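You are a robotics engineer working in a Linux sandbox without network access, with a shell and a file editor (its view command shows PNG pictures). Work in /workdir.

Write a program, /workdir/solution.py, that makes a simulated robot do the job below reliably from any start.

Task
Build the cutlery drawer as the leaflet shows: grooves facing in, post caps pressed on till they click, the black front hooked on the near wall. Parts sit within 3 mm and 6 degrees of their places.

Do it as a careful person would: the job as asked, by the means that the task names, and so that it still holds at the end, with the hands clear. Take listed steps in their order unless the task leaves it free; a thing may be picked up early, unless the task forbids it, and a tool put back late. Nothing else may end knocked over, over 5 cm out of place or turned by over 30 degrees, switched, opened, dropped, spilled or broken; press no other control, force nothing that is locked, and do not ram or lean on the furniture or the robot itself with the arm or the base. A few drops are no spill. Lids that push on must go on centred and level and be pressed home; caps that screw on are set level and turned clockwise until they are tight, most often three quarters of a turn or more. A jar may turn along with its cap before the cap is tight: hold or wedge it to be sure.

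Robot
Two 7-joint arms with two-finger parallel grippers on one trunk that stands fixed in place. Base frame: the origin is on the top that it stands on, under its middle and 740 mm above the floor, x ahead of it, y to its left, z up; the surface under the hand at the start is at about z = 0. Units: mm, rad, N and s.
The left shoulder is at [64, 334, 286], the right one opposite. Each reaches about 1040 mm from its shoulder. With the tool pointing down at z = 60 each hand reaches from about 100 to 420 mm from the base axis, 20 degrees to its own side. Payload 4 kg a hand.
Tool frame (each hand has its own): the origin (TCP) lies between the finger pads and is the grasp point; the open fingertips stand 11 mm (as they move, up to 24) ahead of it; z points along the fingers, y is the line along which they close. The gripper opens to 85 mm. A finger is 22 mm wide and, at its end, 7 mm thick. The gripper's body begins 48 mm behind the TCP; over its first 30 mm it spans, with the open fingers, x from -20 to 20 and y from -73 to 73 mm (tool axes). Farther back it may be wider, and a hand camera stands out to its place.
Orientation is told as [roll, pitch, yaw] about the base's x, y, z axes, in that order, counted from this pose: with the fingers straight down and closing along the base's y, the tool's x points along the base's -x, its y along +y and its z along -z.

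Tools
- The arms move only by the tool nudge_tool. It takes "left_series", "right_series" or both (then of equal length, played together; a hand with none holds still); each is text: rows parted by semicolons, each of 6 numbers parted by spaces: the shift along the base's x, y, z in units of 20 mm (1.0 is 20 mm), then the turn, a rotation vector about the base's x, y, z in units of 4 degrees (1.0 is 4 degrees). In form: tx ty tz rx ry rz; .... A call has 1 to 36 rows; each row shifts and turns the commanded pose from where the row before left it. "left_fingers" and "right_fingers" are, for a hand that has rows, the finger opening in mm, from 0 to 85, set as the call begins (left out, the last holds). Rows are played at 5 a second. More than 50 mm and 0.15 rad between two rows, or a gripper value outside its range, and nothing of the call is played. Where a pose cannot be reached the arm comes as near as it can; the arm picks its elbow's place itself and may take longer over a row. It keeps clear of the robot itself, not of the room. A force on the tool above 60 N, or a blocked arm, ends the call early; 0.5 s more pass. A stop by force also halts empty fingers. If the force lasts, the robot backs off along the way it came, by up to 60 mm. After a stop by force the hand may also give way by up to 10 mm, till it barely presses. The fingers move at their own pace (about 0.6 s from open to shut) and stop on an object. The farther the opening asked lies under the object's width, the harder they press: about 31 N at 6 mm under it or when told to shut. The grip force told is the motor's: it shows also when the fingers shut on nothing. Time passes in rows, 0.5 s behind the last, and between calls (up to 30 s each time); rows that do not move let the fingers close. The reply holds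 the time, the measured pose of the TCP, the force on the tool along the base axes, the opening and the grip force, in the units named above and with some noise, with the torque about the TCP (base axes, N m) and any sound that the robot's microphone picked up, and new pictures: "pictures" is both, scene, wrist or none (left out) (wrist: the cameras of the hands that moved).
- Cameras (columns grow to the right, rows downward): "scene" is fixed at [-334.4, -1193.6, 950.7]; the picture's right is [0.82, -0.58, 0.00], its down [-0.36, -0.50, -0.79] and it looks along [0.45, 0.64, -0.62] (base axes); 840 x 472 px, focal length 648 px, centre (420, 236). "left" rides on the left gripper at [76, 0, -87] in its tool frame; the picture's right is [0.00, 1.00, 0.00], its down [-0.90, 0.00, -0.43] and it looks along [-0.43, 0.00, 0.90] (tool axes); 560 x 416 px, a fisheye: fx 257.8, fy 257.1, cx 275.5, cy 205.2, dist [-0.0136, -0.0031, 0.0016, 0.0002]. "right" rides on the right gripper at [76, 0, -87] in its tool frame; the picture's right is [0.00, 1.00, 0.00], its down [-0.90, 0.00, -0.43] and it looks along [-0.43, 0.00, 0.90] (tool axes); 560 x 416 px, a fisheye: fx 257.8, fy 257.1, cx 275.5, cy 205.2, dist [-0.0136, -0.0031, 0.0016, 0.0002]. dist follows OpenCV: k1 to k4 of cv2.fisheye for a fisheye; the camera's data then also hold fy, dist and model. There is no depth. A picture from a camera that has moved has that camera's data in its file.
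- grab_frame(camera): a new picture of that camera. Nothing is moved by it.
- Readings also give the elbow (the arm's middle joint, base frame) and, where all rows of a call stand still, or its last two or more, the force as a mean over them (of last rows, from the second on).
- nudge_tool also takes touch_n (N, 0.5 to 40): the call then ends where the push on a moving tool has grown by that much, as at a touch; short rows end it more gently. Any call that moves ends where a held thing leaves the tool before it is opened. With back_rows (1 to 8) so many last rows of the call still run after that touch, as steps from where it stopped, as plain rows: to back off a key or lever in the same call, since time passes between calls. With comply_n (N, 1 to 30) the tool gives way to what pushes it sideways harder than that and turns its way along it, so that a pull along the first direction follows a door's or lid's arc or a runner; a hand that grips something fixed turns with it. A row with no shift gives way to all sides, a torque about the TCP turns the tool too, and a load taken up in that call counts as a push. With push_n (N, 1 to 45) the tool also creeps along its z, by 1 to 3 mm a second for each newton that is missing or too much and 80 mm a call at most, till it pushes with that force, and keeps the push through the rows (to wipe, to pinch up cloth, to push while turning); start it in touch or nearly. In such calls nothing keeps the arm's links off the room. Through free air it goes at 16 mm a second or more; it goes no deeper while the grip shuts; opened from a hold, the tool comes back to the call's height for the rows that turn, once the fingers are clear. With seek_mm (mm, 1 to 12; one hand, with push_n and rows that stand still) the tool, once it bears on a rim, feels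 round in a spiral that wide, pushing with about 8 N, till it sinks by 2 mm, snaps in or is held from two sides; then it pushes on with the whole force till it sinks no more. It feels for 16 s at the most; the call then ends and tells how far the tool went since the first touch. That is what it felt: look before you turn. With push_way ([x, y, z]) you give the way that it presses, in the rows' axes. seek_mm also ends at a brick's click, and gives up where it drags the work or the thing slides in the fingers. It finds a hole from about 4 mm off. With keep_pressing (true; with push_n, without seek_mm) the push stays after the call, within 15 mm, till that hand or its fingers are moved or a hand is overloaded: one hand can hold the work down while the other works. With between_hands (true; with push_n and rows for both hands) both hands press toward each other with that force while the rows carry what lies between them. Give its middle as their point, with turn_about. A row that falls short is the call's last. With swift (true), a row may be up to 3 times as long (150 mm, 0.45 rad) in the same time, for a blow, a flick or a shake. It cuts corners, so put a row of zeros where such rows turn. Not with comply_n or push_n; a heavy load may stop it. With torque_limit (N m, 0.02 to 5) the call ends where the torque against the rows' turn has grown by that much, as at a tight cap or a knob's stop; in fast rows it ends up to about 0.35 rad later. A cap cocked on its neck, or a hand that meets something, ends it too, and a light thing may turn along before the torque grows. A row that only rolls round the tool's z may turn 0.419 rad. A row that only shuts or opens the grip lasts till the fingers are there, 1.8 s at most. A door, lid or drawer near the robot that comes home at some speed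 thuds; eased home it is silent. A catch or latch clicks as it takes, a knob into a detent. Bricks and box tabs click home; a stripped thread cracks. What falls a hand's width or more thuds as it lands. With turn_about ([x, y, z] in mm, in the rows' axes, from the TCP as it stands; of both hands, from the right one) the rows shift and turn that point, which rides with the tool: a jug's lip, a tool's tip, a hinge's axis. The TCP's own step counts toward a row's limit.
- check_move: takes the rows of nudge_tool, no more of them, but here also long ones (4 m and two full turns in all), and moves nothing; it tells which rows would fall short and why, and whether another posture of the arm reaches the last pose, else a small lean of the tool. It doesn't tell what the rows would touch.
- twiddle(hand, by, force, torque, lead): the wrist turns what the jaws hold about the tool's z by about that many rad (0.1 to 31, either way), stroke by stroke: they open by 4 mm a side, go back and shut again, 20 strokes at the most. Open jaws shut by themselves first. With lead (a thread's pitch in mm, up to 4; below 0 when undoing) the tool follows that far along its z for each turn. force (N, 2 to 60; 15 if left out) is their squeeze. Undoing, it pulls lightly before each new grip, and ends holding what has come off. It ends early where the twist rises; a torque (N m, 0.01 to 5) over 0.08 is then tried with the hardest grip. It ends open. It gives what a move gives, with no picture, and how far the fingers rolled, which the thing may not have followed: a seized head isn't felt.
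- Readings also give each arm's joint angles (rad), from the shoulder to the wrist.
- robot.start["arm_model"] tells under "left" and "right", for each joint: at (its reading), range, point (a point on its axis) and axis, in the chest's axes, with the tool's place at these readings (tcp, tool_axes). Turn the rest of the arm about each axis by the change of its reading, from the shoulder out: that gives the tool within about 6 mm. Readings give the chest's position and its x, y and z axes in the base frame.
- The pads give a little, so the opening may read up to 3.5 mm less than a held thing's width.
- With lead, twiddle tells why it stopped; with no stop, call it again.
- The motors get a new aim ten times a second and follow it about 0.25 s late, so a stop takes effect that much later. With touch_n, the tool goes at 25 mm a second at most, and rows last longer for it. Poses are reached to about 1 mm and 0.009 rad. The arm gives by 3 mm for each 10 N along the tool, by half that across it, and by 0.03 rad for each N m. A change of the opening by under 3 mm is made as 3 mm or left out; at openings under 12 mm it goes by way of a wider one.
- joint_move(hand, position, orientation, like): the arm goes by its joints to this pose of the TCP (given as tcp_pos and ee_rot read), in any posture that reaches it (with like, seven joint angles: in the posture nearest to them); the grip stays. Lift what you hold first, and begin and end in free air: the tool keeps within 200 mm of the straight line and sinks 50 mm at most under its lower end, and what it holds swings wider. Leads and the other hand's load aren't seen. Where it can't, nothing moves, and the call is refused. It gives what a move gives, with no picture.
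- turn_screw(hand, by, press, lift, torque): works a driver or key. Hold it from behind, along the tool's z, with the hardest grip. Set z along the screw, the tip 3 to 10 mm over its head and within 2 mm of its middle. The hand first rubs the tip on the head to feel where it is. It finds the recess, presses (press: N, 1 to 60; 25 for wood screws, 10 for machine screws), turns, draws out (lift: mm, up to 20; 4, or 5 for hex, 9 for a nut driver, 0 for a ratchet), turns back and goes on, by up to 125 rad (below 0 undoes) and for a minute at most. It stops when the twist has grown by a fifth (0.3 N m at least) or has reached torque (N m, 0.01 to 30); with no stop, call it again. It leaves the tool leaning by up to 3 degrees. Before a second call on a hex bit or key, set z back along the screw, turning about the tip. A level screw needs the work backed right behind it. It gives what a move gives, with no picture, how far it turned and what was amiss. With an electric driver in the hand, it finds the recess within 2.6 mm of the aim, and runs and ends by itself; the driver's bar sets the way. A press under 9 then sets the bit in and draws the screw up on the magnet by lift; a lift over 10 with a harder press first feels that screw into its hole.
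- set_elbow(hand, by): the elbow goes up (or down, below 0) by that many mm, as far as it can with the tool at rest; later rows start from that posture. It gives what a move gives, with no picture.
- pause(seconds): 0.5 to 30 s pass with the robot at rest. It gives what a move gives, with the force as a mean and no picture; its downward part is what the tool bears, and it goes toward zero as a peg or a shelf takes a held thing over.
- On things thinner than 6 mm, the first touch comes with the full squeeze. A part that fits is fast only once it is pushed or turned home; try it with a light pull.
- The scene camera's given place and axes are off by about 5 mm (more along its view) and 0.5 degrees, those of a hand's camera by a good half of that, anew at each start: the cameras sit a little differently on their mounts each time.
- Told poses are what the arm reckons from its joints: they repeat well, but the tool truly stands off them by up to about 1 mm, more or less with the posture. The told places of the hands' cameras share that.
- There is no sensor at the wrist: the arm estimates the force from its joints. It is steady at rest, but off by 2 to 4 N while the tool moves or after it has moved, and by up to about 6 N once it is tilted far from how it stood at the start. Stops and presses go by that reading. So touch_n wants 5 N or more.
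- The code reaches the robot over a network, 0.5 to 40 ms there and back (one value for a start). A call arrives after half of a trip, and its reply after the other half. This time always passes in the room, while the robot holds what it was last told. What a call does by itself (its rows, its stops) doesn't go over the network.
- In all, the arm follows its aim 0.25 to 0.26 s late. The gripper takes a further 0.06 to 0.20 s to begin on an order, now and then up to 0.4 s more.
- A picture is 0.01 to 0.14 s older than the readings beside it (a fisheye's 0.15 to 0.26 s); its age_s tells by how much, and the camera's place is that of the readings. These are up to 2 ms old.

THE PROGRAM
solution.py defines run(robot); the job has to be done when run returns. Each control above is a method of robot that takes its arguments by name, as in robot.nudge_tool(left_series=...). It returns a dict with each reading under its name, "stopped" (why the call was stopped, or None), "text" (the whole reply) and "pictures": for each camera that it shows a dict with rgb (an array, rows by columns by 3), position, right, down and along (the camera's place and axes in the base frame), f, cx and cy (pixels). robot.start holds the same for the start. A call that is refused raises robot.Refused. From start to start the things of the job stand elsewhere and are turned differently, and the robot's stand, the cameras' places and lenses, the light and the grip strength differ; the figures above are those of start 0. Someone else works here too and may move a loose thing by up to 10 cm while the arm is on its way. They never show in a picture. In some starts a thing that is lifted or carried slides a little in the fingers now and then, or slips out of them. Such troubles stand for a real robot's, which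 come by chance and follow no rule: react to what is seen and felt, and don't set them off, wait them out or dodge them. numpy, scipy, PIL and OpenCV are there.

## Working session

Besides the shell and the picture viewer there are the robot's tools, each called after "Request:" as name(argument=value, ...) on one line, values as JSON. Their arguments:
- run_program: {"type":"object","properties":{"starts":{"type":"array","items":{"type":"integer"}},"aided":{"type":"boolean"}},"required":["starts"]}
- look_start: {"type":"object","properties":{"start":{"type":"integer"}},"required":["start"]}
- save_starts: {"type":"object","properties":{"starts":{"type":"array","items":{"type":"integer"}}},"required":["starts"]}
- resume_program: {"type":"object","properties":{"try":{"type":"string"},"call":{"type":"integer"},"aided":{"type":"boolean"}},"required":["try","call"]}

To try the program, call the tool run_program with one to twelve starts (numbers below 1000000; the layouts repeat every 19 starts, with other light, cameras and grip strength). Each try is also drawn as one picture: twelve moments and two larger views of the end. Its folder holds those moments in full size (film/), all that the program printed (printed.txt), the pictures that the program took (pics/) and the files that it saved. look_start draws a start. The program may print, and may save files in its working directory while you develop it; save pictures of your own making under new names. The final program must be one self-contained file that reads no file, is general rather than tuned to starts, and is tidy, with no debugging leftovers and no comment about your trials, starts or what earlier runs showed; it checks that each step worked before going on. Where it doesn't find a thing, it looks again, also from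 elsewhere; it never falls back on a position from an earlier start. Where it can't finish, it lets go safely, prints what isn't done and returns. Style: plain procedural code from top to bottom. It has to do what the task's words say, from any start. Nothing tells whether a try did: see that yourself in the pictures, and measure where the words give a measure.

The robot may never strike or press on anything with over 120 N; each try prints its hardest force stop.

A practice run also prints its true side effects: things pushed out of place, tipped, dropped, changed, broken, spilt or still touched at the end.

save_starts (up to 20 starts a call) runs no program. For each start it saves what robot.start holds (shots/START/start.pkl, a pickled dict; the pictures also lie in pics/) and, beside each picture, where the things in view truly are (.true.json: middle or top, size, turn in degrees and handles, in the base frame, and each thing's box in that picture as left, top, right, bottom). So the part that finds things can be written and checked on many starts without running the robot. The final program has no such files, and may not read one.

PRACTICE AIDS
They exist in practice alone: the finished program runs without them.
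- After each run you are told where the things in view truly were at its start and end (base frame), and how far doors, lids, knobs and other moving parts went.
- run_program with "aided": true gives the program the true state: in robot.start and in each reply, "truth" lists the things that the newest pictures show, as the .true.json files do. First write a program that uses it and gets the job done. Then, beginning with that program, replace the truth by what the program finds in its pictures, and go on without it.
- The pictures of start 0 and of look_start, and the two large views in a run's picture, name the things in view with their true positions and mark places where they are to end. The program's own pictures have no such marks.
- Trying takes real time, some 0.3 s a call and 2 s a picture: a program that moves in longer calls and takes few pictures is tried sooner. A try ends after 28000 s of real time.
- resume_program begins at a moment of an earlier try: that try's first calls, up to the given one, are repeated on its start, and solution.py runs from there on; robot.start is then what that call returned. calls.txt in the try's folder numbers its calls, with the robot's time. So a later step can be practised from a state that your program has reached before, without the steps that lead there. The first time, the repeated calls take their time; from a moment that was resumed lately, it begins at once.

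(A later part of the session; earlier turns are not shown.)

```bash
cd /workdir && cat src/50_steps.py
```

```text
# ---------------------------------------------------------------- getting to know the bench

def viewpoint(hand, point, height, yaws):
    """The easiest pose that has the hand's camera over the point, or as near to that as the arm can."""
    points, outward = hand_points(85), unit(point[:2] - cell.shoulder[hand][:2])
    for shift in (0, 30, -30, 60, -60, 100, -100, 150, -150, 200, -200):
        tools = [pose(*(point[:2] + shift * outward), height, rz=yaw) @ pose(-25) @ DOWN for yaw in yaws]
        costs = [easy(hand, tool, points) + 0.1 * abs(wrap(heading(tool) - heading(cell.aim[hand]))) for tool in tools]
        if np.isfinite(min(costs)):
            return tools[int(np.argmin(costs))]
    raise Trouble("the %s hand cannot look there" % hand)


def nearest_hand(point):
    return min(HANDS, key=lambda hand: np.linalg.norm(point[:2] - cell.shoulder[hand][:2]))


def look_over(hand, point, height, yaws=np.arange(8) * np.pi / 4):
    travel(hand, viewpoint(hand, point, height, yaws), fingers=85)
    return look(hand)


def find_drawer():
    """Finds the drawer's bottom from high up and returns the views taken."""
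    views = []
    for x, y in ((365, 250), (365, 480), (520, 200)):
        for hand in HANDS[::-1]:
            cell.parked = dict.fromkeys(HANDS, True)
            views.append(look_over(hand, np.array([x, y * np.sign(cell.shoulder[hand][1])]), 400, [0]))
        cell.parked = dict.fromkeys(HANDS, False)
        score, drawer = max((spot_drawer(view) for view in views[-2:]), key=lambda find: find[0])
        if score > 0.55:
            cell.drawer = drawer
            return views
    raise Trouble("the drawer's bottom was not found")


def calibrate(hand, views):
    """Finds how the hand's camera truly sits, and its white, from views of the drawer's bottom."""
    def arrange(values):
        for view in views:
            view.camera = view.told @ pose(*values[:6])
        return [(view, BOTTOM, cell.drawer @ pose(*values[6:9], rz=values[9]), ()) for view in near]

    near = [view for view in views if np.linalg.norm(view.tool[:2, 3] - cell.drawer[:2, 3]) < 600]
    values, _, found = settle(arrange, np.zeros(10), (3, 3, 4, 0.007, 0.007, 0.007, 8, 8, 1, 0.05), (8, 5, 3, 2, 1.5))
    if found.mean() < 0.5:
        raise Trouble("the %s camera does not make out the drawer's bottom" % hand)
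    cell.mount[hand], cell.drawer = pose(*values[:6]), arrange(values)[0][2]
    cell.drawer_for[hand] = cell.drawer
    plate = apply(cell.drawer, box_points([(-70, 70, -110, 110, FLOOR, FLOOR)], 10))
    cell.white[hand] = np.median([np.median(sample(view.rgb, project(view, plate[visible(view, plate)])), 0)
                                  for view in near if visible(view, plate).sum() > 100], 0)


def bench_spots(hand, shift=(0, 0, 0)):
    """The places round the drawer, on this hand's side, where parts are looked for."""
    spots = [(0, -440, 0), (-110, -290, 0), (-180, -80, 0), (-180, 90, 0), (-90, 325, 0), (50, 325, 0)]
    return [point for point in apply(cell.drawer, np.add(spots, shift)) if nearest_hand(point) == hand]


def survey():
    """Looks over the drawer and round it with both hands, and takes stock of the loose parts."""
    views = find_drawer()
    for hand in HANDS[::-1]:
        spots, middle = bench_spots(hand), cell.drawer[:3, 3]
        views += [look_over(hand, point, 240, [0]) for point in spots if point[1] < middle[1]]
        for yaw, height in ((np.pi / 2, 215), (0, 130), (-np.pi / 2, 215)):
            views.append(look_over(hand, middle, height, [heading(cell.drawer) + yaw]))
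        views += [look_over(hand, point, 240, [0]) for point in spots if point[1] >= middle[1]]
        calibrate(hand, [view for view in views if view.hand == hand])
    cell.leaflets = leaflet_edge(views)
    take_stock(views, cell.drawer @ pose(-100, -40), (620, 1300))
    cell.slots = [part for part in cell.loose if part.form in RAILS]


def look_about(stands):
    """The views from those of the (hand, point, height, yaws) that can be reached."""
    views = []
    for stand in stands:
        with suppress(Trouble):
            views.append(look_over(*stand))
    if not views:
        raise Trouble("no hand gets to a place to look from")
    return views


def search_near(centre):
    """Looks round a place from two sides, and takes stock there anew."""
    views = look_about([(nearest_hand(centre), centre + shift, 230) for shift in ((0, 45, 0), (0, -45, 0))])
    cell.loose = [part for part in cell.loose if np.linalg.norm(part.at[:2, 3] - centre[:2]) > 110]
    take_stock(views, pose(*centre[:2]), (560, 560))


def search_bench(attempt):
    """Looks over the whole bench again, from other places at each attempt. Returns the views."""
    shift = apply(pose(rz=2.1 * attempt), (0, 70, 0))
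    stands = [(hand, point, 290) for hand in HANDS[::-1] for point in bench_spots(hand, shift)]
    views = look_about(stands + [(nearest_hand(cell.drawer[:3, 3]), cell.drawer[:3, 3] + shift / 2, 250)])
    cell.loose = []
    take_stock(views, cell.drawer @ pose(-100, -40), (760, 1500))
    return views


# ---------------------------------------------------------------- choosing a grip

def handling(depth, spare, offsets, tilt, turns, rims):
    return SimpleNamespace(depth=depth, spare=spare, offsets=offsets, tilt=tilt, turns=turns, rims=rims)


# For each form: how far down the fingertips take it and how much wider they open; where along it they may
# take it (towards the camera, best first) and at what tilt the camera has its ends or grooves in view;
# in how many turns it fits its seat; and how far above its seat it has something to enter.
HANDLING = {
    LONG_WALL: handling(26, 18, (0, 12, -12), 0, 1, (60,)),
    SHORT_WALL: handling(24, 18, (-6, -14, 8), 0, 1, (60,)),
    LONG_DIVIDER: handling(24, 20, (0, 12, -12), 0, 2, (60,)),
    CROSS_DIVIDER: handling(22, 20, (17, -17), 9, 2, (60, 21)),
    BIN: handling(12, 16, (0, 15, -15), 0, 2, (60, 42)),
    CAP: handling(12, 16, (0,), 0, 12, ()),
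    FRONT: handling(12, 20, (0, 15, -15, 30, -30), 0, 1, (14,))}
TILTS = (0, 5, -5, 9, -9, 16, -16, 24, -24, 32, -32, 40, -40, 47, -47)


def grips(form):
    """Tool poses in the part's frame, each with a cost and the width that is gripped."""
    way = HANDLING[form]
    places = [(1.2 * np.sqrt(rank), pose(offset), form.size[1]) for rank, offset in enumerate(way.offsets)]
    if form is BIN:  # or by one of its walls
        places += [(4, pose(*side * np.array(wall[:2]), rz=wall[2]), 2.2)
                   for wall in ((38.4, 0, np.pi / 2), (0, 26.4, 0)) for side in (-1, 1)]
    turns = np.arange(0, 360, 15 if form is CAP else 180) * DEG
    for (cost, place, width), turn, tilt in itertools.product(places, turns, TILTS):
        height = form.size[2] - way.depth + 11 * abs(np.sin(tilt * DEG))
        tips = pose(rz=turn) @ place @ pose(z=height, ry=tilt * DEG)
        yield cost + abs(tilt - way.tilt) / 8, tips @ DOWN @ pose(z=-finger_lead(width)), width


def lookout(part, grip):
    """The pose over a grip from which the camera has the part in view; of a board, the top face alone."""
    form, above = part.form, raised(grip, 65 + part.form.size[0] / 6)
    eye, limit = apply(above, CAMERA)[0], form.size[0] / 2 - 14
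    return part.at @ pose((np.clip(eye, -limit, limit) - eye) * (form in BOARDS)) @ above


def bumps(tool, points, things):
    """Whether the points of a hand that comes straight down to this pose meet one of the things."""
    points = apply(tool, points)
    points = points[points[:, 2] < 110]
    return any(inside(form.bulk - (0, 0, 0, 0, 100, 0), apply(np.linalg.inv(at), points), (2.5, 2.5, 1.5)).any()
               for form, at in things if np.linalg.norm(at[:2, 3] - tool[:2, 3]) < 330)


def alike(first, second):
    change = unpose(between(first, second))
    return np.linalg.norm(change[:3]) < 15 and np.linalg.norm(change[3:]) < 0.2


def workable(plan):
    """Whether the hand has reach and room for a plan, both at the part and at the seat."""
    part = plan.part
    points = hand_points(plan.wide)
    take, put = part.at @ plan.grip, cell.drawer @ plan.seat @ plan.grip
    stops = [raised(tool, up) for tool in (take, put) for up in (0, 25, 85)] + [lookout(part, plan.grip)]
    return (all(np.isfinite(easy(plan.hand, tool, points)) for tool in stops)
            and not bumps(take, points, scenery()) and not bumps(put, points, scenery(part)))


def plan_grip(part, seat):
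    """The hand, the grip and the turn of the seat that are easiest both at the part and at the seat, or None."""
    form, way, plans = part.form, HANDLING[part.form], []
    seats = [seat @ pose(rz=2 * np.pi * k / way.turns) for k in range(way.turns)]
    hull = hand_points(form.size[1] + way.spare)[::11]
    for hand, (cost, grip, width) in itertools.product(HANDS, grips(form)):
        take = part.at @ grip
        cost += easy(hand, take, hull) + 0.3 * cell.parked[hand] + 0.1 * abs(wrap(heading(take) - heading(cell.aim[hand])))
        if not np.isfinite(cost):
            continue
        cost -= 1.5 * alike(cell.aim[hand], lookout(part, grip))
        cost += 3 * sum(np.linalg.norm(tool[:3, 3] - take[:3, 3]) < 10 and abs(tool[:3, 1] @ take[:3, 1]) > 0.92
                        for tool in cell.shunned)
        for turned in seats:
            put = cell.drawer @ turned @ grip
            twist = abs(posture(hand, put)[3] - posture(hand, take)[3])
            plans.append(SimpleNamespace(cost=cost + easy(hand, put, hull) + 0.08 * twist, part=part, form=form,
                                         hand=hand, grip=grip, width=width, wide=width + way.spare, seat=turned))
    return next((plan for plan in sorted(plans, key=lambda plan: plan.cost) if plan.cost < np.inf and workable(plan)), None)


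def next_plan(form):
    """Shares the parts of this form out among their free seats, and returns the plan for the first."""
    plans = [[plan_grip(part, seat) for part in in_stock(form)] for seat in free_seats(form)]
    pairs = linear_sum_assignment(np.array([[plan.cost if plan else 1e3 for plan in row] for row in plans]))
    chosen = [plans[seat][part] for seat, part in zip(*pairs) if plans[seat][part]]
    if not chosen:
        raise Lost("no %s was found that a hand can take to its place" % form.name)
    return chosen[0]


# ---------------------------------------------------------------- picking up and putting back

def approach(form):
    """Goes to a part of this form and measures it from close by. Returns the plan for it."""
    plan = next_plan(form)
    for _ in range(6):
        part, hand, above = plan.part, plan.hand, lookout(plan.part, plan.grip)
        cell.shunned.append(part.at @ plan.grip)  # till the hand has got there
        travel(hand, above, fingers=max(45, plan.wide))
        cell.shunned.pop()
        if not find_near(part, look(hand)):
            search_near(part.at[:3, 3])
            plan = next_plan(form)
            continue
        trace("pre", form.name, hand, np.round(unpose(part.at), 2), np.round(unpose(between(DOWN, plan.grip)), 2), plan.width)
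        plan = plan_grip(part, plan.seat) or next_plan(form)
        if plan.hand == hand and alike(above, lookout(plan.part, plan.grip)):
            return plan
    raise Lost("the %s is not clearly seen" % form.name)


def write_off(part):
    """Takes a part out of the stock, to be looked for where it was."""
    cell.loose.remove(part)
    cell.astray = part.at[:3, 3]


def close_on(load):
    """Shuts the fingers on a part. Its plan becomes the load, and tells how the part is held."""
    hand = load.hand
    play(hand, [cell.aim[hand]] * 3, max(0, load.width - 8))
    miss = unpose(between(load.part.at @ load.grip, measured(hand))) * (1, 0, 1, 0, 1, 0)  # the jaws centre it sideways
    load.held = np.linalg.inv(load.grip @ pose(*miss))
    load.origin, load.sag, cell.load = measured(hand) @ load.held, 0.0, load


def pick_up(load):
    """Takes a standing part as planned and lifts it."""
    hand, tool = load.hand, load.part.at @ load.grip
    play(hand, steps(cell.aim[hand], raised(tool, 60), 25), load.wide)
    stopped = glide(hand, raised(tool, HANDLING[load.form].depth + 4), 25)
    anchor(hand)
    if stopped or glide(hand, tool, 5, touch_n=7):
        cell.shunned.append(tool)
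        write_off(load.part)
        raise Trouble("the fingers met something on their way to the %s" % load.form.name)
    close_on(load)
    cell.loose.remove(load.part)
    carry(load, steps(tool, raised(tool, 20), 7) + steps(raised(tool, 20), raised(tool, 100), 27))


def holds(load):
    return abs(opening(load.hand) - load.width) < min(3.6, 0.6 * load.width)


def carry(load, poses, **options):
    """Moves the hand that has a load, and checks that it still has it."""
    stopped = play(load.hand, poses, **options)
    if not holds(load):
        raise Trouble("the %s is not in the fingers" % load.form.name)
    return stopped


def tool_for(load, at):
    return at @ np.linalg.inv(load.held)


def transport(load, at):
    """Takes the load through free air to a pose."""
    travel(load.hand, tool_for(load, at))
    if not holds(load):
        raise Trouble("the %s is not in the fingers" % load.form.name)


def bring(load, at, length=5.0, **options):
    return carry(load, steps(cell.aim[load.hand], tool_for(load, at), length), **options)


def height_over(load, goal):
    return (measured(load.hand) @ load.held)[2, 3] - goal[2, 3]


def wiggle(load, start, drop, size):
    """Lets the load feel its way down by so much, swaying along, across and about the vertical."""
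    poses = []
    for k in range(1, 49):
        fade, down = size * min(1, k / 3, (48 - k) / 6), np.interp(k, (0, 39, 48), (0, 0.6 * drop, drop))
        along, across, turn = fade * np.sin(k * np.array([0.7, 0.93, 0.52])) * (2.0, 1.4, 0.7)
        poses.append(tool_for(load, raised(start, -down) @ pose(along, across, rz=turn / max(80, load.form.size[0] / 2))))
    carry(load, poses)


def toe_in(load, rim, size):
    """Lets a board feel its way into its two slots, one end after the other. Each end goes in
    drawn back from its slot's bottom, since an end that catches only turns the board in the fingers."""
    side, poses = np.sign(apply(np.linalg.inv(load.held), (10, 0, 0))[0]), []
    for k in range(57):
        first, second = (np.interp(k, (0, 22, 56), (top + load.sag, middle, -8)) for top, middle in ((2.5, -4), (11.5, 5)))
        along = np.interp(k, (20, 24, 50, 56), (-1.3, 1.2, 1.2, 0))
        across = 2.2 * size * min(1, k / 2, (56 - k) / 6) * np.sin(0.9 * k)
        lean = side * (second - first) / load.form.size[0]
        poses.append(tool_for(load, rim @ pose(side * along, across, (first + second) / 2, ry=lean)))
    carry(load, poses)


def lower(load, goal, size):
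    """Lowers the load into its seat, feeling its way at each rim. Returns whether it got down."""
    hand, rims = load.hand, HANDLING[load.form].rims
    for rim in rims:
        slots = load.form in BOARDS and rim == rims[0]
        start = raised(goal, rim + (7 if slots else 2.5) + load.sag)
        if bring(load, start, touch_n=12):
            trace("lowered", rim, height_over(load, goal), True)
            return False
        anchor(hand)
        free = force(hand)
        if slots:
            toe_in(load, raised(goal, rim), size)
        else:
            wiggle(load, start, 12 + load.sag, size)
        push = (force(hand) - free)[:2]
        trace("pushed", np.round(push, 1), height_over(load, goal) - rim)
        goal = pose(*np.clip(0.3 * push, -1.5, 1.5) * (np.abs(push) > 2)) @ goal
    touch_down(load, goal)
    trace("lowered", 0, height_over(load, goal), False)
    return height_over(load, goal) < 7


def touch_down(load, goal):
    """Lowers the load till it rests on something, at the latest a little under its goal."""
    if not bring(load, raised(goal, min(2.5 + load.sag, height_over(load, goal))), touch_n=12):
        bring(load, raised(goal, -5), 2, touch_n=10)


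def let_go(load, back=45, up=0):
    """Opens the fingers and draws the hand away, back along its axis or up."""
    hand, tool = load.hand, measured(load.hand)
    play(hand, [tool] * 3, load.wide)
    if cell.load is load:
        cell.load = None
    glide(hand, raised(backed(tool, back), up), 14)
    anchor(hand)


def set_down(load, at):
    """Stands the load in a rack or on the bench, and lets go of it."""
    transport(load, raised(at, 125))
    bring(load, raised(at, 50), 25)
    if abs(at[2, 3] - RACK) < 2 and lean_of(at) < 5 * DEG:
        bring(load, raised(at, RAIL - RACK + 3), touch_n=10)
        wiggle(load, raised(at, height_over(load, at) + 1), 10, 1.2)
    touch_down(load, at)
    trace("set down", height_over(load, at))
    let_go(load)


def put_back(load):
    """Puts the load back where it was taken from, which sets it straight again."""
    at = cell.aim[load.hand] @ load.held
    if at[2, 3] < RIM + 15 and bring(load, at_height(at, RIM + 15), touch_n=8):
        bring(load, at, touch_n=8)
        let_go(load, 0, 40)
        cell.astray = at[:3, 3]
        raise Trouble("the %s is stuck" % load.form.name)
    set_down(load, load.origin)
    if hasattr(load, "seat"):
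        cell.loose.append(load.part)
    else:
        cell.astray = load.origin[:3, 3]


# ---------------------------------------------------------------- measuring over the drawer

def sight_drawer(view, others):
    """The drawer's pose as this view sees it, and where the built boards stand within their play."""
    def placed(values):
        drawer, shifts = cell.drawer_for[view.hand] @ pose(*values[:6]), values[6:].reshape(-1, 2)
        return [(BOTTOM, drawer)] + [(form, drawer @ seat @ pose(*shift)) for (form, seat), shift in zip(cell.built, shifts)]

    def arrange(values):
        things = placed(values)
        return [(view, form, at, [other for other in things + others if other[1] is not at])
                for form, at in things if form in BOARDS + [BOTTOM]]

    spread = [0.8, 0.8, 0.15, 0.0004, 0.0004, 0.003]
    spread += [slack * (form in BOARDS) for form, _ in cell.built for slack in (0.8, 0.4)]
    values, _, found = settle(arrange, np.zeros(len(spread)), spread, (8, 5, 3, 2, 1.5))
    trace("drawer", np.round(values[:3], 1), np.round(values[3:6] / DEG, 2), len(found), round(found.mean(), 2), np.round(values[6:14], 1))
    if found.mean() < 0.4:
        raise Trouble("the drawer is not clearly seen")
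    return placed(values)


def first_step(view, at, edges, reach):
    """How far along a board's x from the points of one of its cross edges it first ends, within a reach."""
    middle, outward = edges[:, 0].mean(0), (edges[0, 2] + edges[0, 3]) * (1, 1, 0)
    points = middle + np.outer((-0.8, -0.4, 0, 0.4, 0.8), (0, 1, 0))
    scale = np.linalg.norm(np.diff(project(view, apply(at, [points[0], points[0] + outward])), axis=0))
    pixels = int(min(30, reach * scale))
    shifts = np.arange(-4 * pixels, 4 * pixels + 1) / 4 / scale
    colours = sample(view.rgb, project(view, apply(at, points[:, None] + shifts[:, None] * outward)))
    if middle[2] == 0:  # an end face has shadows on it, but is warmer than what lies beyond its foot
        warmth = np.log(colours.mean(0) / cell.white[view.hand] + 0.05) @ (1, 0, -1)
        return shifts[gaussian_filter1d(warmth, 4, order=1).argmin()] * outward[0]
    contrast = colour_steps(colours.mean(0)[None])[1][0]
    capped = np.minimum(contrast, 2.5)
    peaks = (contrast[12:-1] >= contrast[11:-2]) & (contrast[12:-1] > contrast[13:])
    merit = peaks * (capped[12:-1] - np.maximum.accumulate(capped)[:-13])
    best = 12 + merit.argmax()
    best += contrast[best:best + 14].argmax() if contrast[best:best + 14].max() > 3 * contrast[best] else 0
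    return shifts[best] * outward[0]


def upper_edges(form, depth):
    """The edges of the form's faces that look up, down to this depth under its top."""
    edges = form.edges
    return edges[(edges[:, 2:, 2] > 0).any(1) & (edges[:, 0, 2] >= form.size[2] - depth)]


def cross_edges(load):
    """The edges across a held board's outline: the one under the camera and the one behind the fingers."""
    edges = upper_edges(load.form, 0)
    edges = edges[edges[:, 1, 1] != 0]
    eye, grip = apply(np.linalg.inv(load.held), [CAMERA, (0, 0, 0)])[:, 0]
    x, faces_eye = edges[:, 0, 0], (edges[:, 2, 0] + edges[:, 3, 0]) * (eye - edges[:, 0, 0]) > 0
    behind = (grip - x) * np.sign(eye - grip)
    costs = np.abs(x - eye) + 20 * faces_eye, np.where(faces_eye | (behind < 40), np.inf, behind)
    edges[faces_eye & (np.abs(x) == load.form.size[0] / 2), 0, 2] = 0  # an end face in view ends at its foot
    return [edges[x == x[cost.argmin()]] for cost in costs]


def fit_in_hand(load, view, edges, spread, reaches):
    """How far the load lies from where it is reckoned, in the tool's axes, going by these of its edges."""
    form = replace(load.form, edges=edges)
    values, _, found = settle(lambda v: [(view, form, view.tool @ pose(*v) @ load.held, ())], np.zeros(6), spread, reaches)
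    trace("held", np.round(values[:3], 2), np.round(values[3:] / DEG, 2), len(found), round(found.mean(), 2))
    return pose(*values)


def sight_load(load, view):
    """Measures where the load sits in the fingers, taking it to be level and at its height."""
    form, edges = load.form, upper_edges(load.form, 13)
    if form in BOARDS:
        sides = (edges[:, 1, 0] != 0) & (np.abs(edges[:, 0, 1]) == form.size[1] / 2)
        load.held = fit_in_hand(load, view, edges[sides], (0, 1, 0, 0, 0, 0.008), (6, 4, 3, 2)) @ load.held
        shift = first_step(view, view.tool @ load.held, cross_edges(load)[0], 4.5)
        trace("shift", shift * np.sign(load.held[0, 0]))
        load.held = load.held @ pose(shift)
    else:
        load.held = fit_in_hand(load, view, edges, (2, 1, 0, 0, 0, 0.008), (12, 8, 4, 2)) @ load.held


def sag(load, view):
    """How much lower than reckoned a held board's top lies behind the fingers."""
    at, edges = view.tool @ load.held, cross_edges(load)[1]
    ray = apply(np.linalg.inv(at), view.camera[:3, 3]) - edges[0, 0]
    shift = first_step(view, at, edges, 100)
    return shift * ray[2] / (ray[0] - shift)


# ---------------------------------------------------------------- fitting a part

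def line_up(load, things):
    """The load's seat; for a divider, moved so that its ends are over the grooves as the walls now stand."""
    drawer = things[0][1]
    if load.form.colour != "brown":
        return drawer @ load.seat
    walls = [(seat, at) for (form, seat), (_, at) in zip(cell.built, things[1:]) if form.cuts]
    ends = []
    for end in apply(load.seat, np.outer((-0.5, 0.5), load.form.size * (1, 0, 0))):
        seat, at = min(walls, key=lambda wall: abs(apply(np.linalg.inv(wall[0]), end)[1]))
        ends.append(apply(at @ np.linalg.inv(seat), end))
    along = ends[1] - ends[0]
    return pose(*np.mean(ends, 0), rz=np.arctan2(along[1], along[0]))


def take_aim(load):
    """Takes the load over its seat and measures both in one picture. Returns the pose it is to get to."""
    form, held = load.form, load.held
    hover = at_height(cell.drawer_for[load.hand] @ load.seat, 95 if form in BOARDS else 102)
    hover = hover @ pose(0, -3.5 * (form is FRONT))  # clear of the posts
    transport(load, hover)
    for aside in (0, 16, -16):  # against another background, if it seems to have slid
        if aside:
            bring(load, hover @ pose(0, aside, 10), 12)
        view, load.held = look(load.hand), held
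        sight_load(load, view)
        low = abs(sag(load, view)) if form in BOARDS else 0.0
        trace("sag", low)
        if low < 4.5:
            break
    else:
        load.held = held
        raise Trouble("the %s has slid in the fingers" % form.name)
    load.sag, goal = max(0.0, low - 1), line_up(load, sight_drawer(view, [(form, view.tool @ load.held)]))
    if aside:
        bring(load, hover, 12)
    return goal


def press_on(load, goal):
    """Finds the peg with the cap and presses the cap on. Returns whether it clicked."""
    hand = load.hand
    bring(load, raised(goal, 13), touch_n=10)
    anchor(hand)
    bring(load, raised(goal, 8.5), 2, touch_n=7)
    play(hand, [cell.aim[hand]] * 5, push_n=36, seek_mm=5, push_way=[0, 0, -1])
    cell.aim[hand] = measured(hand)
    trace("pressed", height_over(load, goal), np.round(between(goal, measured(hand) @ load.held)[:2, 3], 1))
    return "snap" in cell.reading["text"] or "click" in cell.reading["text"]


def seen_seated(view, form, seat):
    things = sight_drawer(view, [(form, cell.drawer @ seat)])
    values, _, found = settle(lambda v: [(view, form, things[0][1] @ seat @ pose(*v), things)],
                              np.zeros(6), (1, 0.7, 3, 0.003, 0.02 * (form is not CAP), 0.005), (6, 4, 3, 2, 2))
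    trace("built", np.round(values[:3], 1), np.round(values[3:] / DEG, 2), len(found), round(found.mean(), 2))
    return found.mean() > 0.4 and values[2] + abs(values[4]) * form.size[0] / 2 < 5


def seated(hand, form, seat):
    """Looks at a fitted part from one side of it, or from both. Returns whether it is in its seat."""
    inward = seat[:3, 1] * (-np.sign(seat[:3, 3] @ seat[:3, 1]) or 1.0)
    for aside in (70, -45, 30):
        point = apply(cell.drawer, seat[:3, 3] + aside * inward)
        with suppress(Trouble):
            if seen_seated(look_over(hand, point, 200, heading(cell.aim[hand]) + np.arange(8) * np.pi / 4), form, seat):
                return True
    return False
```

```bash
cd /workdir && cat src/60_fallen.py src/70_run.py
```

```text
# ---------------------------------------------------------------- finding a part that has fallen

ALL_ROUND = {"pale": "wood", "brown": "wood", "black": "dark"}  # tints that take in the shaded sides too
TELLTALES = {  # lines and patches that look uneven only if the part lies the way round that is supposed
    LONG_DIVIDER: [(x - 9, x + 9, y, y, 33, 33) for x in GROOVES for y in (-3.3, 3.3)],
    CROSS_DIVIDER: [(-9, 9, y, y, 7, 11) for y in (-3.3, 3.3)],
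    BIN: [(-35, 35, -23, 23, 56.3, 56.3)],
    CAP: [(-6, 6, -6, 6, -0.3, -0.3)],
    FRONT: [(-20, 20, -35.3, -35.3, 28, 52)] + [(x - 25, x + 25, 30.3, 30.3, 58, 58) for x in (-105, 105)]}


def unexplained(view, form):
    """How much each pixel has the form's colour; undecided where the hand or a known thing may be the cause."""
    hidden = np.ones(view.rgb.shape[:2], np.uint8)
    cv2.circle(hidden[2:-2], (hidden.shape[1] // 2, hidden.shape[0] // 2), hidden.shape[1] // 2 - 12, 0, -1)
    things = [(other.bulk[int(other is BOTTOM):], at) for other, at in scenery() if form is not BIN or other is BIN]
    for boxes, at in things + [(view.outline, view.tool)]:
        for box in boxes:
            pixels = project(view, apply(at, box_points([box + np.tile((-1.5, 1.5), 3)], 25)))
            cv2.fillConvexPoly(hidden, cv2.convexHull(pixels.round().astype(np.int32)), 1)
    return np.where(hidden, np.float32(0.3), likeness(view, ALL_ROUND.get(form.colour, form.colour)))


def colour_fit(form, maps, turns, middles):
    """For poses, as rotations and middles: how much more of the form's colour lies within its outline than round it."""
    half = form.size / 2 - 1.5 * (form is CAP) * np.array([1, 1, 0])
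    edges = shape("", "", form.size, [np.c_[-half, half].ravel()], 30.0).edges
    within = np.random.default_rng(0).uniform(-1, 1, (48, 3)) * half
    points = np.vstack([within, edges[:, 0] + 3 * (edges[:, 2] + edges[:, 3])])
    points = np.einsum("nij,pj->npi", turns, points) + middles[:, None]
    total = 0.0
    for view, image in maps:
        eye = np.einsum("nji,nj->ni", turns, view.camera[:3, 3] - middles)
        facing = np.einsum("pkj,npj->npk", edges[:, 2:], eye[:, None] - edges[:, 0]) > 0
        outline, values = facing[..., 0] != facing[..., 1], sample(image, project(view, points))
        total = total + values[:, :48].mean(1) - (values[:, 48:] * outline).sum(1) / (outline.sum(1) + 1e-6)
    return total / len(maps) - 0.03 * np.maximum(np.abs(turns[:, 2]) @ half - middles[:, 2] - 1, 0)


def likeliest_pose(form, views, centre, reach, avoid=()):
    """The pose, however turned, in which a part near the centre best explains the colours in the views."""
    chance, half = np.random.default_rng(0), form.size / 2
    maps = [(view, unexplained(view, form)) for view in views]
    cloud = centre * (1, 1, 0) + chance.uniform((-1, -1, 0), (1, 1, 1), (int(3 * np.prod(reach)) + 30000, 3)) * (*reach, 110)
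    for place in avoid:
        cloud = cloud[np.linalg.norm(cloud[:, :2] - place[:2], axis=1) > 40 + half[0]]
    heat = sum(sample(image - cv2.GaussianBlur(image, (0, 0), half[2]), project(view, cloud)) for view, image in maps)
    middles = np.tile(cloud[np.argsort(-heat)[:1000]], (5, 1))
    turns = Rotation.random(len(middles), random_state=0).as_matrix()
    best = np.argsort(-colour_fit(form, maps, turns, middles))[:48]
    turns, middles = turns[best], middles[best]
    levers = np.hypot(np.roll(half, 1), np.roll(half, 2))
    for step, size in enumerate(np.geomspace(min(14, half[0] / 2), 0.4, 24)):
        moves = chance.normal(0, size, (len(middles), 30, 6)) * (chance.random((len(middles), 30, 6)) < 0.5)
        moves[:, 0] = 0
        tried = (turns[:, None] @ Rotation.from_rotvec((moves[..., 3:] / levers).reshape(-1, 3)).as_matrix().reshape(-1, 30, 3, 3))
        places = middles[:, None] + np.einsum("nij,nkj->nki", turns, moves[..., :3])
        scores = colour_fit(form, maps, tried.reshape(-1, 3, 3), places.reshape(-1, 3)).reshape(-1, 30)
        kept = np.argsort(-scores.max(1))[:max(4, 48 - 4 * step)]
        turns, middles = (values[kept, scores[kept].argmax(1)] for values in (tried, places))
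    at = pose(*middles[0])
    at[:3, :3] = turns[0]
    trace("colour", scores.max(), np.round(middles[0]), np.round(np.arcsin(turns[0][2]) / DEG))
    return at @ pose(z=-half[2])


def turned_over(form, at, **turn):
    """The pose turned about the part's middle."""
    return at @ pose(z=form.size[2] / 2, **turn) @ pose(z=-form.size[2] / 2)


def lookalikes(form, at):
    """The poses in which the form has about the same outline."""
    if form is CAP:
        middle = apply(at, (0, 0, form.size[2] / 2))
        rests = [pose(), pose(rx=np.pi)] + [pose(rz=k * np.pi / 4) @ pose(ry=np.pi / 2) for k in range(8)]
        return [pose(*middle) @ rest @ pose(z=-form.size[2] / 2) for rest in rests]
    if form is BIN:
        return [turned_over(form, at, rx=k * np.pi / 2) for k in range(4)]
    return [at] + [turned_over(form, at, **{axis: np.pi}) for axis in ("rx", "ry", "rz")]


def lowest(form, at):
    points = form.edges[:, 0] if form is CAP else box_points(form.bulk, 300)
    return apply(at, points)[:, 2].min()


def fit_anyhow(form, at, views):
    """Fits a part's edges to the views, however it lies. Returns it, with how well it fits as its score."""
    others, half = scenery(), form.size / 2
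    spread = np.r_[2, 2, 2, 2 / np.hypot(np.roll(half, 1), np.roll(half, 2))]
    spread[3:] *= (3, 3, 0) if form is CAP else 1

    def placed(values):
        return at @ pose(*values[:3]) @ turned_over(form, np.eye(4), **dict(zip(("rx", "ry", "rz"), values[3:])))

    values, _, found = settle(lambda v: [(view, form, placed(v), others) for view in views], np.zeros(6), spread, (5, 3, 2))
    at, telltales = placed(values), []
    for view, box in itertools.product(views, TELLTALES.get(form, ())):
        points = apply(at, box_points([box], 2))
        points = points[visible(view, points, others + [(form, at)])]
        if len(points) > 15:
            shades = np.log(sample(view.rgb, project(view, points)) / cell.white[view.hand] + 0.05)
            telltales.append(min(shades.std(0).mean(), 0.3) - 0.1)
    trace("fit", np.round(np.arcsin(at[2, :3]) / DEG), round(found.mean(), 2), len(found), np.round(telltales, 2), round(lowest(form, at), 1))
    likely = 0.06 * at[2, 2] + 0.03 * min(lowest(form, at) + 2, 0)
    return Part(form, at, found.sum() / (len(found) + 10) + 2 * sum(telltales) / (len(telltales) + 1) + likely)


def look_round(centre, radius, height, angles):
    """Views of a place from round about, with the camera on the far side of the hand."""
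    stands = [(nearest_hand(centre), apply(pose(*centre, rz=angle), (radius, 0, 0)), height, angle + np.arange(-2, 3) * 0.6)
              for angle in angles]
    return look_about(stands)


def locate(form, place):
    """Finds a part that may lie anyhow near a place, first roughly and then from close by."""
    views = look_round(place, 60, 250, np.arange(4) * np.pi / 2)
    middle = apply(likeliest_pose(form, views, place, (230, 230)), (0, 0, form.size[2] / 2))
    views = look_round(middle, 25 + form.size[0] / 8, 125 + middle[2] / 2 + form.size[0] / 6, np.arange(1, 8, 2) * np.pi / 4)
    rough = likeliest_pose(form, views, middle, 20 + form.size[[0, 0]] / 3)
    part = max((fit_anyhow(form, at, views) for at in lookalikes(form, rough)), key=lambda part: part.score)
    trace("located", form.name, np.round(apply(part.at, (0, 0, form.size[2] / 2)), 1), np.round(np.arcsin(part.at[2, :3]) / DEG), part.score)
    if part.score < 0.4:
        raise Lost("the %s is not found where it was lost" % form.name)
    if form.cuts and part.at[2, 2] < 0:  # a wall is the same either way up
        part.at = turned_over(form, part.at, ry=np.pi)
    return part


# ---------------------------------------------------------------- standing a fallen part up

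def pinch_planes(form):
    """Planes between opposite faces that the fingers can pinch: the pose of each, its half sizes and the width."""
    length, thickness, height = form.size
    if form is CAP:
        return [(pose(z=height / 2, rz=turn * DEG), 2, height / 2, thickness) for turn in range(0, 180, 15)]
    planes = [(pose(z=height / 2), length / 2, height / 2, thickness),
              (pose(z=height / 2, rx=np.pi / 2), length / 2, thickness / 2, height)]
    if form is FRONT:  # or by its handle
        planes.append((pose(0, -30, 40, rx=np.pi / 2), 40, 5, 10))
    if form is BIN:  # or lengthwise, or by one of its walls
        planes.append((pose(z=height / 2, rz=np.pi / 2), thickness / 2, height / 2, length))
        planes += [(pose(0, side * 26.4, height / 2), length / 2, height / 2, 2.2) for side in (-1, 1)]
        planes += [(pose(side * 38.4, 0, height / 2, rz=np.pi / 2), thickness / 2, height / 2, 2.2) for side in (-1, 1)]
    return planes


@cache
def pinches(form):
    """All grips that leave the hand clear of the part itself: cost, the tool's pose in the part's frame and width."""
    found, own = [], [(form, np.eye(4))]
    for plane, half_x, half_z, width in pinch_planes(form):
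        offsets = (0, -28, 28, -45, 45) if half_x > 60 else (0, -18, 18) if half_x > 30 else (0,)
        points = hand_points(min(85, width + 18))
        for offset, angle, depth, side in itertools.product(offsets, np.arange(0, 360, 15) * DEG, (22, 15, 8.5, 5), (0, np.pi)):
            out = min(half_x / (abs(np.sin(angle)) + 1e-9), half_z / (abs(np.cos(angle)) + 1e-9))
            tips = plane @ pose(offset, ry=angle) @ pose(z=out - depth, rz=side)
            lever = abs(apply(tips, (0, 0, depth / 2))[0])
            grip = tips @ DOWN @ pose(z=-finger_lead(width))
            if lever < 50 and depth < 2 * out + 12 and has_room(grip, points, own, 0.5, -np.inf):
                found.append(((22 - depth) / 8 + lever / 18 + max(0, width - 67) / 4 + 2 * (width < 3), grip, width))
    return sorted(found, key=lambda pinch: pinch[0])


def has_room(tool, points, things, margin=2.0, bench=-0.7):
    """Whether the points of a hand that comes along its own axis to this pose keep clear of the bench and the things."""
    points = np.concatenate([apply(tool @ pose(z=-back), points) for back in (0, 6, 17, 30, 45)])
    return points[:, 2].min() > bench and not any(
        inside(form.bulk, apply(np.linalg.inv(at), points[points[:, 2] < 130]), margin).any()
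        for form, at in things if np.linalg.norm(at[:2, 3] - tool[:2, 3]) < 350)


def takes(part):
    """The plans by which a hand can take a part as it lies, the best first."""
    plans, things, hull = [], scenery(), hand_points(45)[::11]
    for (cost, grip, width), hand in itertools.product(pinches(part.form), HANDS):
        tool = part.at @ grip
        lean = lean_of(tool @ DOWN)
        if lean < 72 * DEG:
            cost += easy(hand, tool, hull) + (lean / (35 * DEG)) ** 2 + 3 * sum(alike(tool, other) for other in cell.shunned)
            plans.append(SimpleNamespace(cost=cost, part=part, form=part.form, hand=hand, grip=grip, width=width,
                                         wide=min(85, width + 18)))
    for plan in sorted((plan for plan in plans if plan.cost < np.inf), key=lambda plan: plan.cost):
        tool, points = part.at @ plan.grip, hand_points(plan.wide)
        start = backed(tool, 45)
        if (has_room(tool, hand_points(plan.width), things, 0.0) and has_room(tool, points, things)
                and not bumps(start, points, things + [(part.form, part.at)])
                and all(np.isfinite(easy(plan.hand, stop, points)) for stop in (tool, start, raised(tool, 110)))):
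            yield plan


def free_places(form, rest):
    """Poses, each with a cost, in which the form could be set down in this attitude: in a rack or on the bare bench."""
    things = scenery()
    taken = cKDTree(np.concatenate([apply(at, box_points(other.bulk, 12))[:, :2] for other, at in things]))
    rest = raised(rest, -lowest(form, rest))
    footprint = apply(rest, box_points(form.bulk, 20))
    places = [cell.drawer @ pose(x, y, rz=yaw * DEG)
              for x, y, yaw in itertools.product(range(-280, 81, 30), range(-520, 521, 40), range(0, 360, 30))]
    room = taken.query(np.array([apply(place, footprint)[:, :2] for place in places]), distance_upper_bound=50)[0].min(1)
    found = [(2 + (50 - min(gap, 50)) / 15, place @ rest) for place, gap in zip(places, room) if gap > 18]
    for slot in cell.slots:
        if slot.form is form and lean_of(rest) < DEG and not any(overlaps(slot, part.form, part.at) for part in cell.loose):
            found += [(0, slot.at), (0, slot.at @ HALF_TURN)]
    return found


def place_for(plan, places, usable):
    """The easiest of the places to which the plan's hand can bring the part and that is usable afterwards, or None."""
    form, points, things = plan.form, hand_points(plan.wide), scenery()
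    if not places or lean_of(places[0][1] @ plan.grip @ DOWN) > 62 * DEG:
        return None
    hull = np.concatenate([points[::11], apply(np.linalg.inv(plan.grip), box_points(form.bulk, 40))])
    near = plan.part.at[:2, 3]
    ranked = sorted(((cost + easy(plan.hand, at @ plan.grip, hull) + np.linalg.norm(at[:2, 3] - near) / 300, at)
                     for cost, at in places), key=lambda place: place[0])
    fitting = (at for cost, at in ranked if cost < np.inf and has_room(at @ plan.grip, points, things)
               and not bumps(at @ plan.grip, points, things) and np.isfinite(easy(plan.hand, raised(at @ plan.grip, 125), hull)))
    return next((at for at in itertools.islice(fitting, 5) if usable(Part(form, at))), None)


def meeting_pose(giver, taker):
    """A pose of the part in mid-air at which both hands can have their grips on it, or None."""
    left, right = sorted((giver, taker), key=lambda plan: plan.hand)
    up, across = -unit(left.grip[:3, 2] + right.grip[:3, 2]), unit(right.grip[:3, 2] - left.grip[:3, 2])
    frame = pose(*(left.grip[:3, 3] + right.grip[:3, 3]) / 2)
    frame[:3, :3] = np.c_[np.cross(across, up), across, up]
    hull = np.concatenate([hand_points(85)[::11], apply(np.linalg.inv(giver.grip), box_points(giver.form.bulk, 40))])
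    poses = [pose(x, y, z, rz=yaw * DEG) @ pose(ry=pitch * DEG) @ np.linalg.inv(frame) for x, y, z, yaw, pitch
             in itertools.product((300, 360, 240), (0, -90, 90), (180, 240), (0, -25, 25), (0, -20))]
    costs = [sum(easy(plan.hand, backed(at @ plan.grip, by), hull if plan is giver and not by else hull[:60])
                 for plan in (giver, taker) for by in (0, 110)) + (np.inf if lowest(giver.form, at) < 115 else at[2, 3] / 200)
             for at in poses]
    return poses[np.argmin(costs)] if np.isfinite(min(costs)) else None


def takers(giver):
    """The plans by which the other hand can take the part over, from above its top, the best first."""
    form, other = giver.form, HANDS[giver.hand == "left"]
    first = cKDTree(np.concatenate([apply(giver.grip, hand_points(width)) for width in (giver.width, giver.wide)]))
    for cost, grip, width in pinches(form):
        if cost < 3.5 and grip[2, 2] < -0.8 and -0.45 < grip[:3, 2] @ giver.grip[:3, 2] < 0.35 and width < 70:
            if all(apart(first, apply(backed(grip, by), hand_points(width + 30)), 14) for by in (0, 30)):
                yield SimpleNamespace(part=giver.part, form=form, hand=other, grip=grip, width=width, wide=width + 30)


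def can_be_fitted(part):
    return any(plan_grip(part, seat) for seat in free_seats(part.form))


def plan_standing(part, plans=None):
    """The plan, with its target, by which one hand stands the part up, or None."""
    places = free_places(part.form, np.eye(4))
    for plan in itertools.islice((plan for plan in plans or takes(part) if plan.grip[2, 2] < -0.47), 8):
        plan.target = place_for(plan, places, can_be_fitted)
        if plan.target is not None:
            return plan
    return None


def plan_rescue(part):
    """Plans for one hand, or for one and then the other: to stand the part up, or else to lay it on its side for that."""
    form, plans = part.form, list(itertools.islice(takes(part), 150))
    direct = plan_standing(part, plans) if plans else None
    if direct:
        return [direct]
    for giver in plans[:25] * (form is not CAP):
        for taker in itertools.islice(takers(giver), 4):
            giver.target = meeting_pose(giver, taker)
            if giver.target is not None and plan_standing(part, [taker]):
                return [giver, taker]
    for plan, side in itertools.product([plan for plan in plans if abs(plan.grip[2, 1]) < 0.1][:25], (1, -1)):
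        rest = np.eye(4)
        rest[:3, :3] = (0, 0, side), plan.grip[:3, 1], np.cross((0, 0, side), plan.grip[:3, 1])
        if form in (BIN, CAP) and lean_of(rest @ plan.grip @ DOWN) < 55 * DEG:
            plan.target = place_for(plan, free_places(form, rest), plan_standing)
            if plan.target is not None:
                return [plan]
    raise Trouble("no hand can stand the fallen %s up" % form.name)


def reach_in(plan):
    """Moves the open hand along its own axis to a part. Returns whether it got there; if not, it has drawn back."""
    hand, start, tool = plan.hand, cell.aim[plan.hand], plan.part.at @ plan.grip
    if not glide(hand, tool, 4, touch_n=7):
        return True
    there = between(measured(hand), tool)[2, 3] < 4  # the fingertips may touch what the part lies on
    glide(hand, backed(measured(hand), 1) if there else start, 10)
    return there


def lift_fallen(load):
    hand, tool = load.hand, load.part.at @ load.grip
    cell.shunned.append(tool)  # should this fail, another grip is tried
    travel(hand, backed(tool, 45), fingers=load.wide)
    if not reach_in(load):
        raise Trouble("the fingers met something on their way to the fallen %s" % load.form.name)
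    close_on(load)
    if carry(load, steps(cell.aim[hand], raised(tool, 25), 5), touch_n=12):
        let_go(load)
        raise Trouble("the fallen %s is stuck" % load.form.name)
    carry(load, steps(cell.aim[hand], raised(tool, 110), 25))


def hand_over(giver, taker):
    """Passes the load from one hand to the other in mid-air."""
    transport(giver, giver.target)
    taker.part = Part(giver.form, measured(giver.hand) @ giver.held)
    travel(taker.hand, backed(taker.part.at @ taker.grip, 80), fingers=taker.wide, alone=False)
    if reach_in(taker):
        close_on(taker)
    cell.load, free = (taker, giver) if cell.load is taker and holds(taker) else (giver, taker)
    let_go(free, 90)
    park(free.hand, alone=False)
    if free is taker:
        raise Trouble("the other hand did not get hold of the %s" % giver.form.name)
    taker.origin = taker.target


def retrieve(form):
    """Finds the part that has gone astray. If it neither stands nor sits in its seat, it is stood up."""
    place, cell.astray = cell.astray, None
    part = locate(form, place * (1, 1, 0))
    upright, at = lean_of(part.at) < 5 * DEG, between(cell.drawer, part.at)
    seats = [seat for seat in free_seats(form) if upright and np.linalg.norm(seat[:3, 3] - at[:3, 3]) < 3]
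    if seats:
        cell.built.append((form, seats[0]))
    elif upright and abs(part.at[2, 3] - footing(part)) < 3.5 and can_be_fitted(part):
        cell.loose.append(Part(form, pose(*part.at[:3, 3], rz=heading(part.at))))
    else:
        cell.astray = part.at[:3, 3]
        plans = plan_rescue(part)
        for plan in plans: trace("rescue", plan.hand, plan.width, np.round(unpose(plan.grip), 2), np.round(unpose(plan.target), 2))
        lift_fallen(plans[0])
        if plans[1:]:
            hand_over(*plans)
        set_down(plans[-1], plans[-1].target)
        cell.astray = plans[-1].target[:3, 3]


# ---------------------------------------------------------------- the whole job

def free_hands():
    """Puts back what is held, or notes where it was lost, and lifts both hands clear."""
    load = cell.load
    if load and holds(load):
        put_back(load)
    elif load:
        cell.astray = (measured(load.hand) @ load.held)[:3, 3]
        trace("LOST", np.round(cell.astray))
        let_go(load)
    for hand in HANDS:
        if measured(hand)[2, 3] < 130:
            glide(hand, at_height(measured(hand), 130), 12)
            anchor(hand)


def recover(form, trouble, attempt):
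    """After a step that did not work out: frees the hands, and finds and stands up what has gone astray."""
    free_hands()
    if isinstance(trouble, Lost):
        views = search_bench(attempt)
        if len(in_stock(form)) < len(free_seats(form)):
            cell.astray = likeliest_pose(form, views, cell.drawer[:3, 3] - (100, 0, 0), (380, 720), cell.searched)[:3, 3]
            cell.searched.append(cell.astray)
    for _ in range(4):
        if cell.astray is not None:
            retrieve(form)
    if cell.astray is not None:
        raise Trouble("the %s cannot be stood up" % form.name)


def fit_part(form):
    """Fits one part of this form, trying again where a step fails."""
    trouble, count = None, len(cell.built)
    for attempt in range(12):
        try:
            recover(form, trouble, attempt)
            if len(cell.built) > count:  # it was found in its seat
                return
            load = approach(form)
            pick_up(load)
            goal = take_aim(load)
            if not (press_on(load, goal) if form is CAP else lower(load, goal, 1 + 0.15 * min(attempt, 4))):
                raise Trouble("the %s does not go into its place" % form.name)
            let_go(load, 0, 40)
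            if not seated(load.hand, form, load.seat):
                cell.astray = goal[:3, 3]
                raise Trouble("the %s is not seen in its place" % form.name)
            cell.built.append((form, load.seat))
            return
        except Trouble as error:
            trace("TROUBLE", error)
            trouble = error
    raise trouble


def run(robot):
    wake(robot)
    try:
        survey()
        for form in SEATS:
            while free_seats(form):
                fit_part(form)
    except Trouble as trouble:
        print("Not done:", trouble)
        print("Not built in:", ", ".join(form.name for form in SEATS for _ in free_seats(form)))
    for step in [free_hands] + [lambda hand=hand: park(hand) for hand in HANDS]:
        try:
            step()
        except Trouble as trouble:
            print("Not done:", trouble)
```

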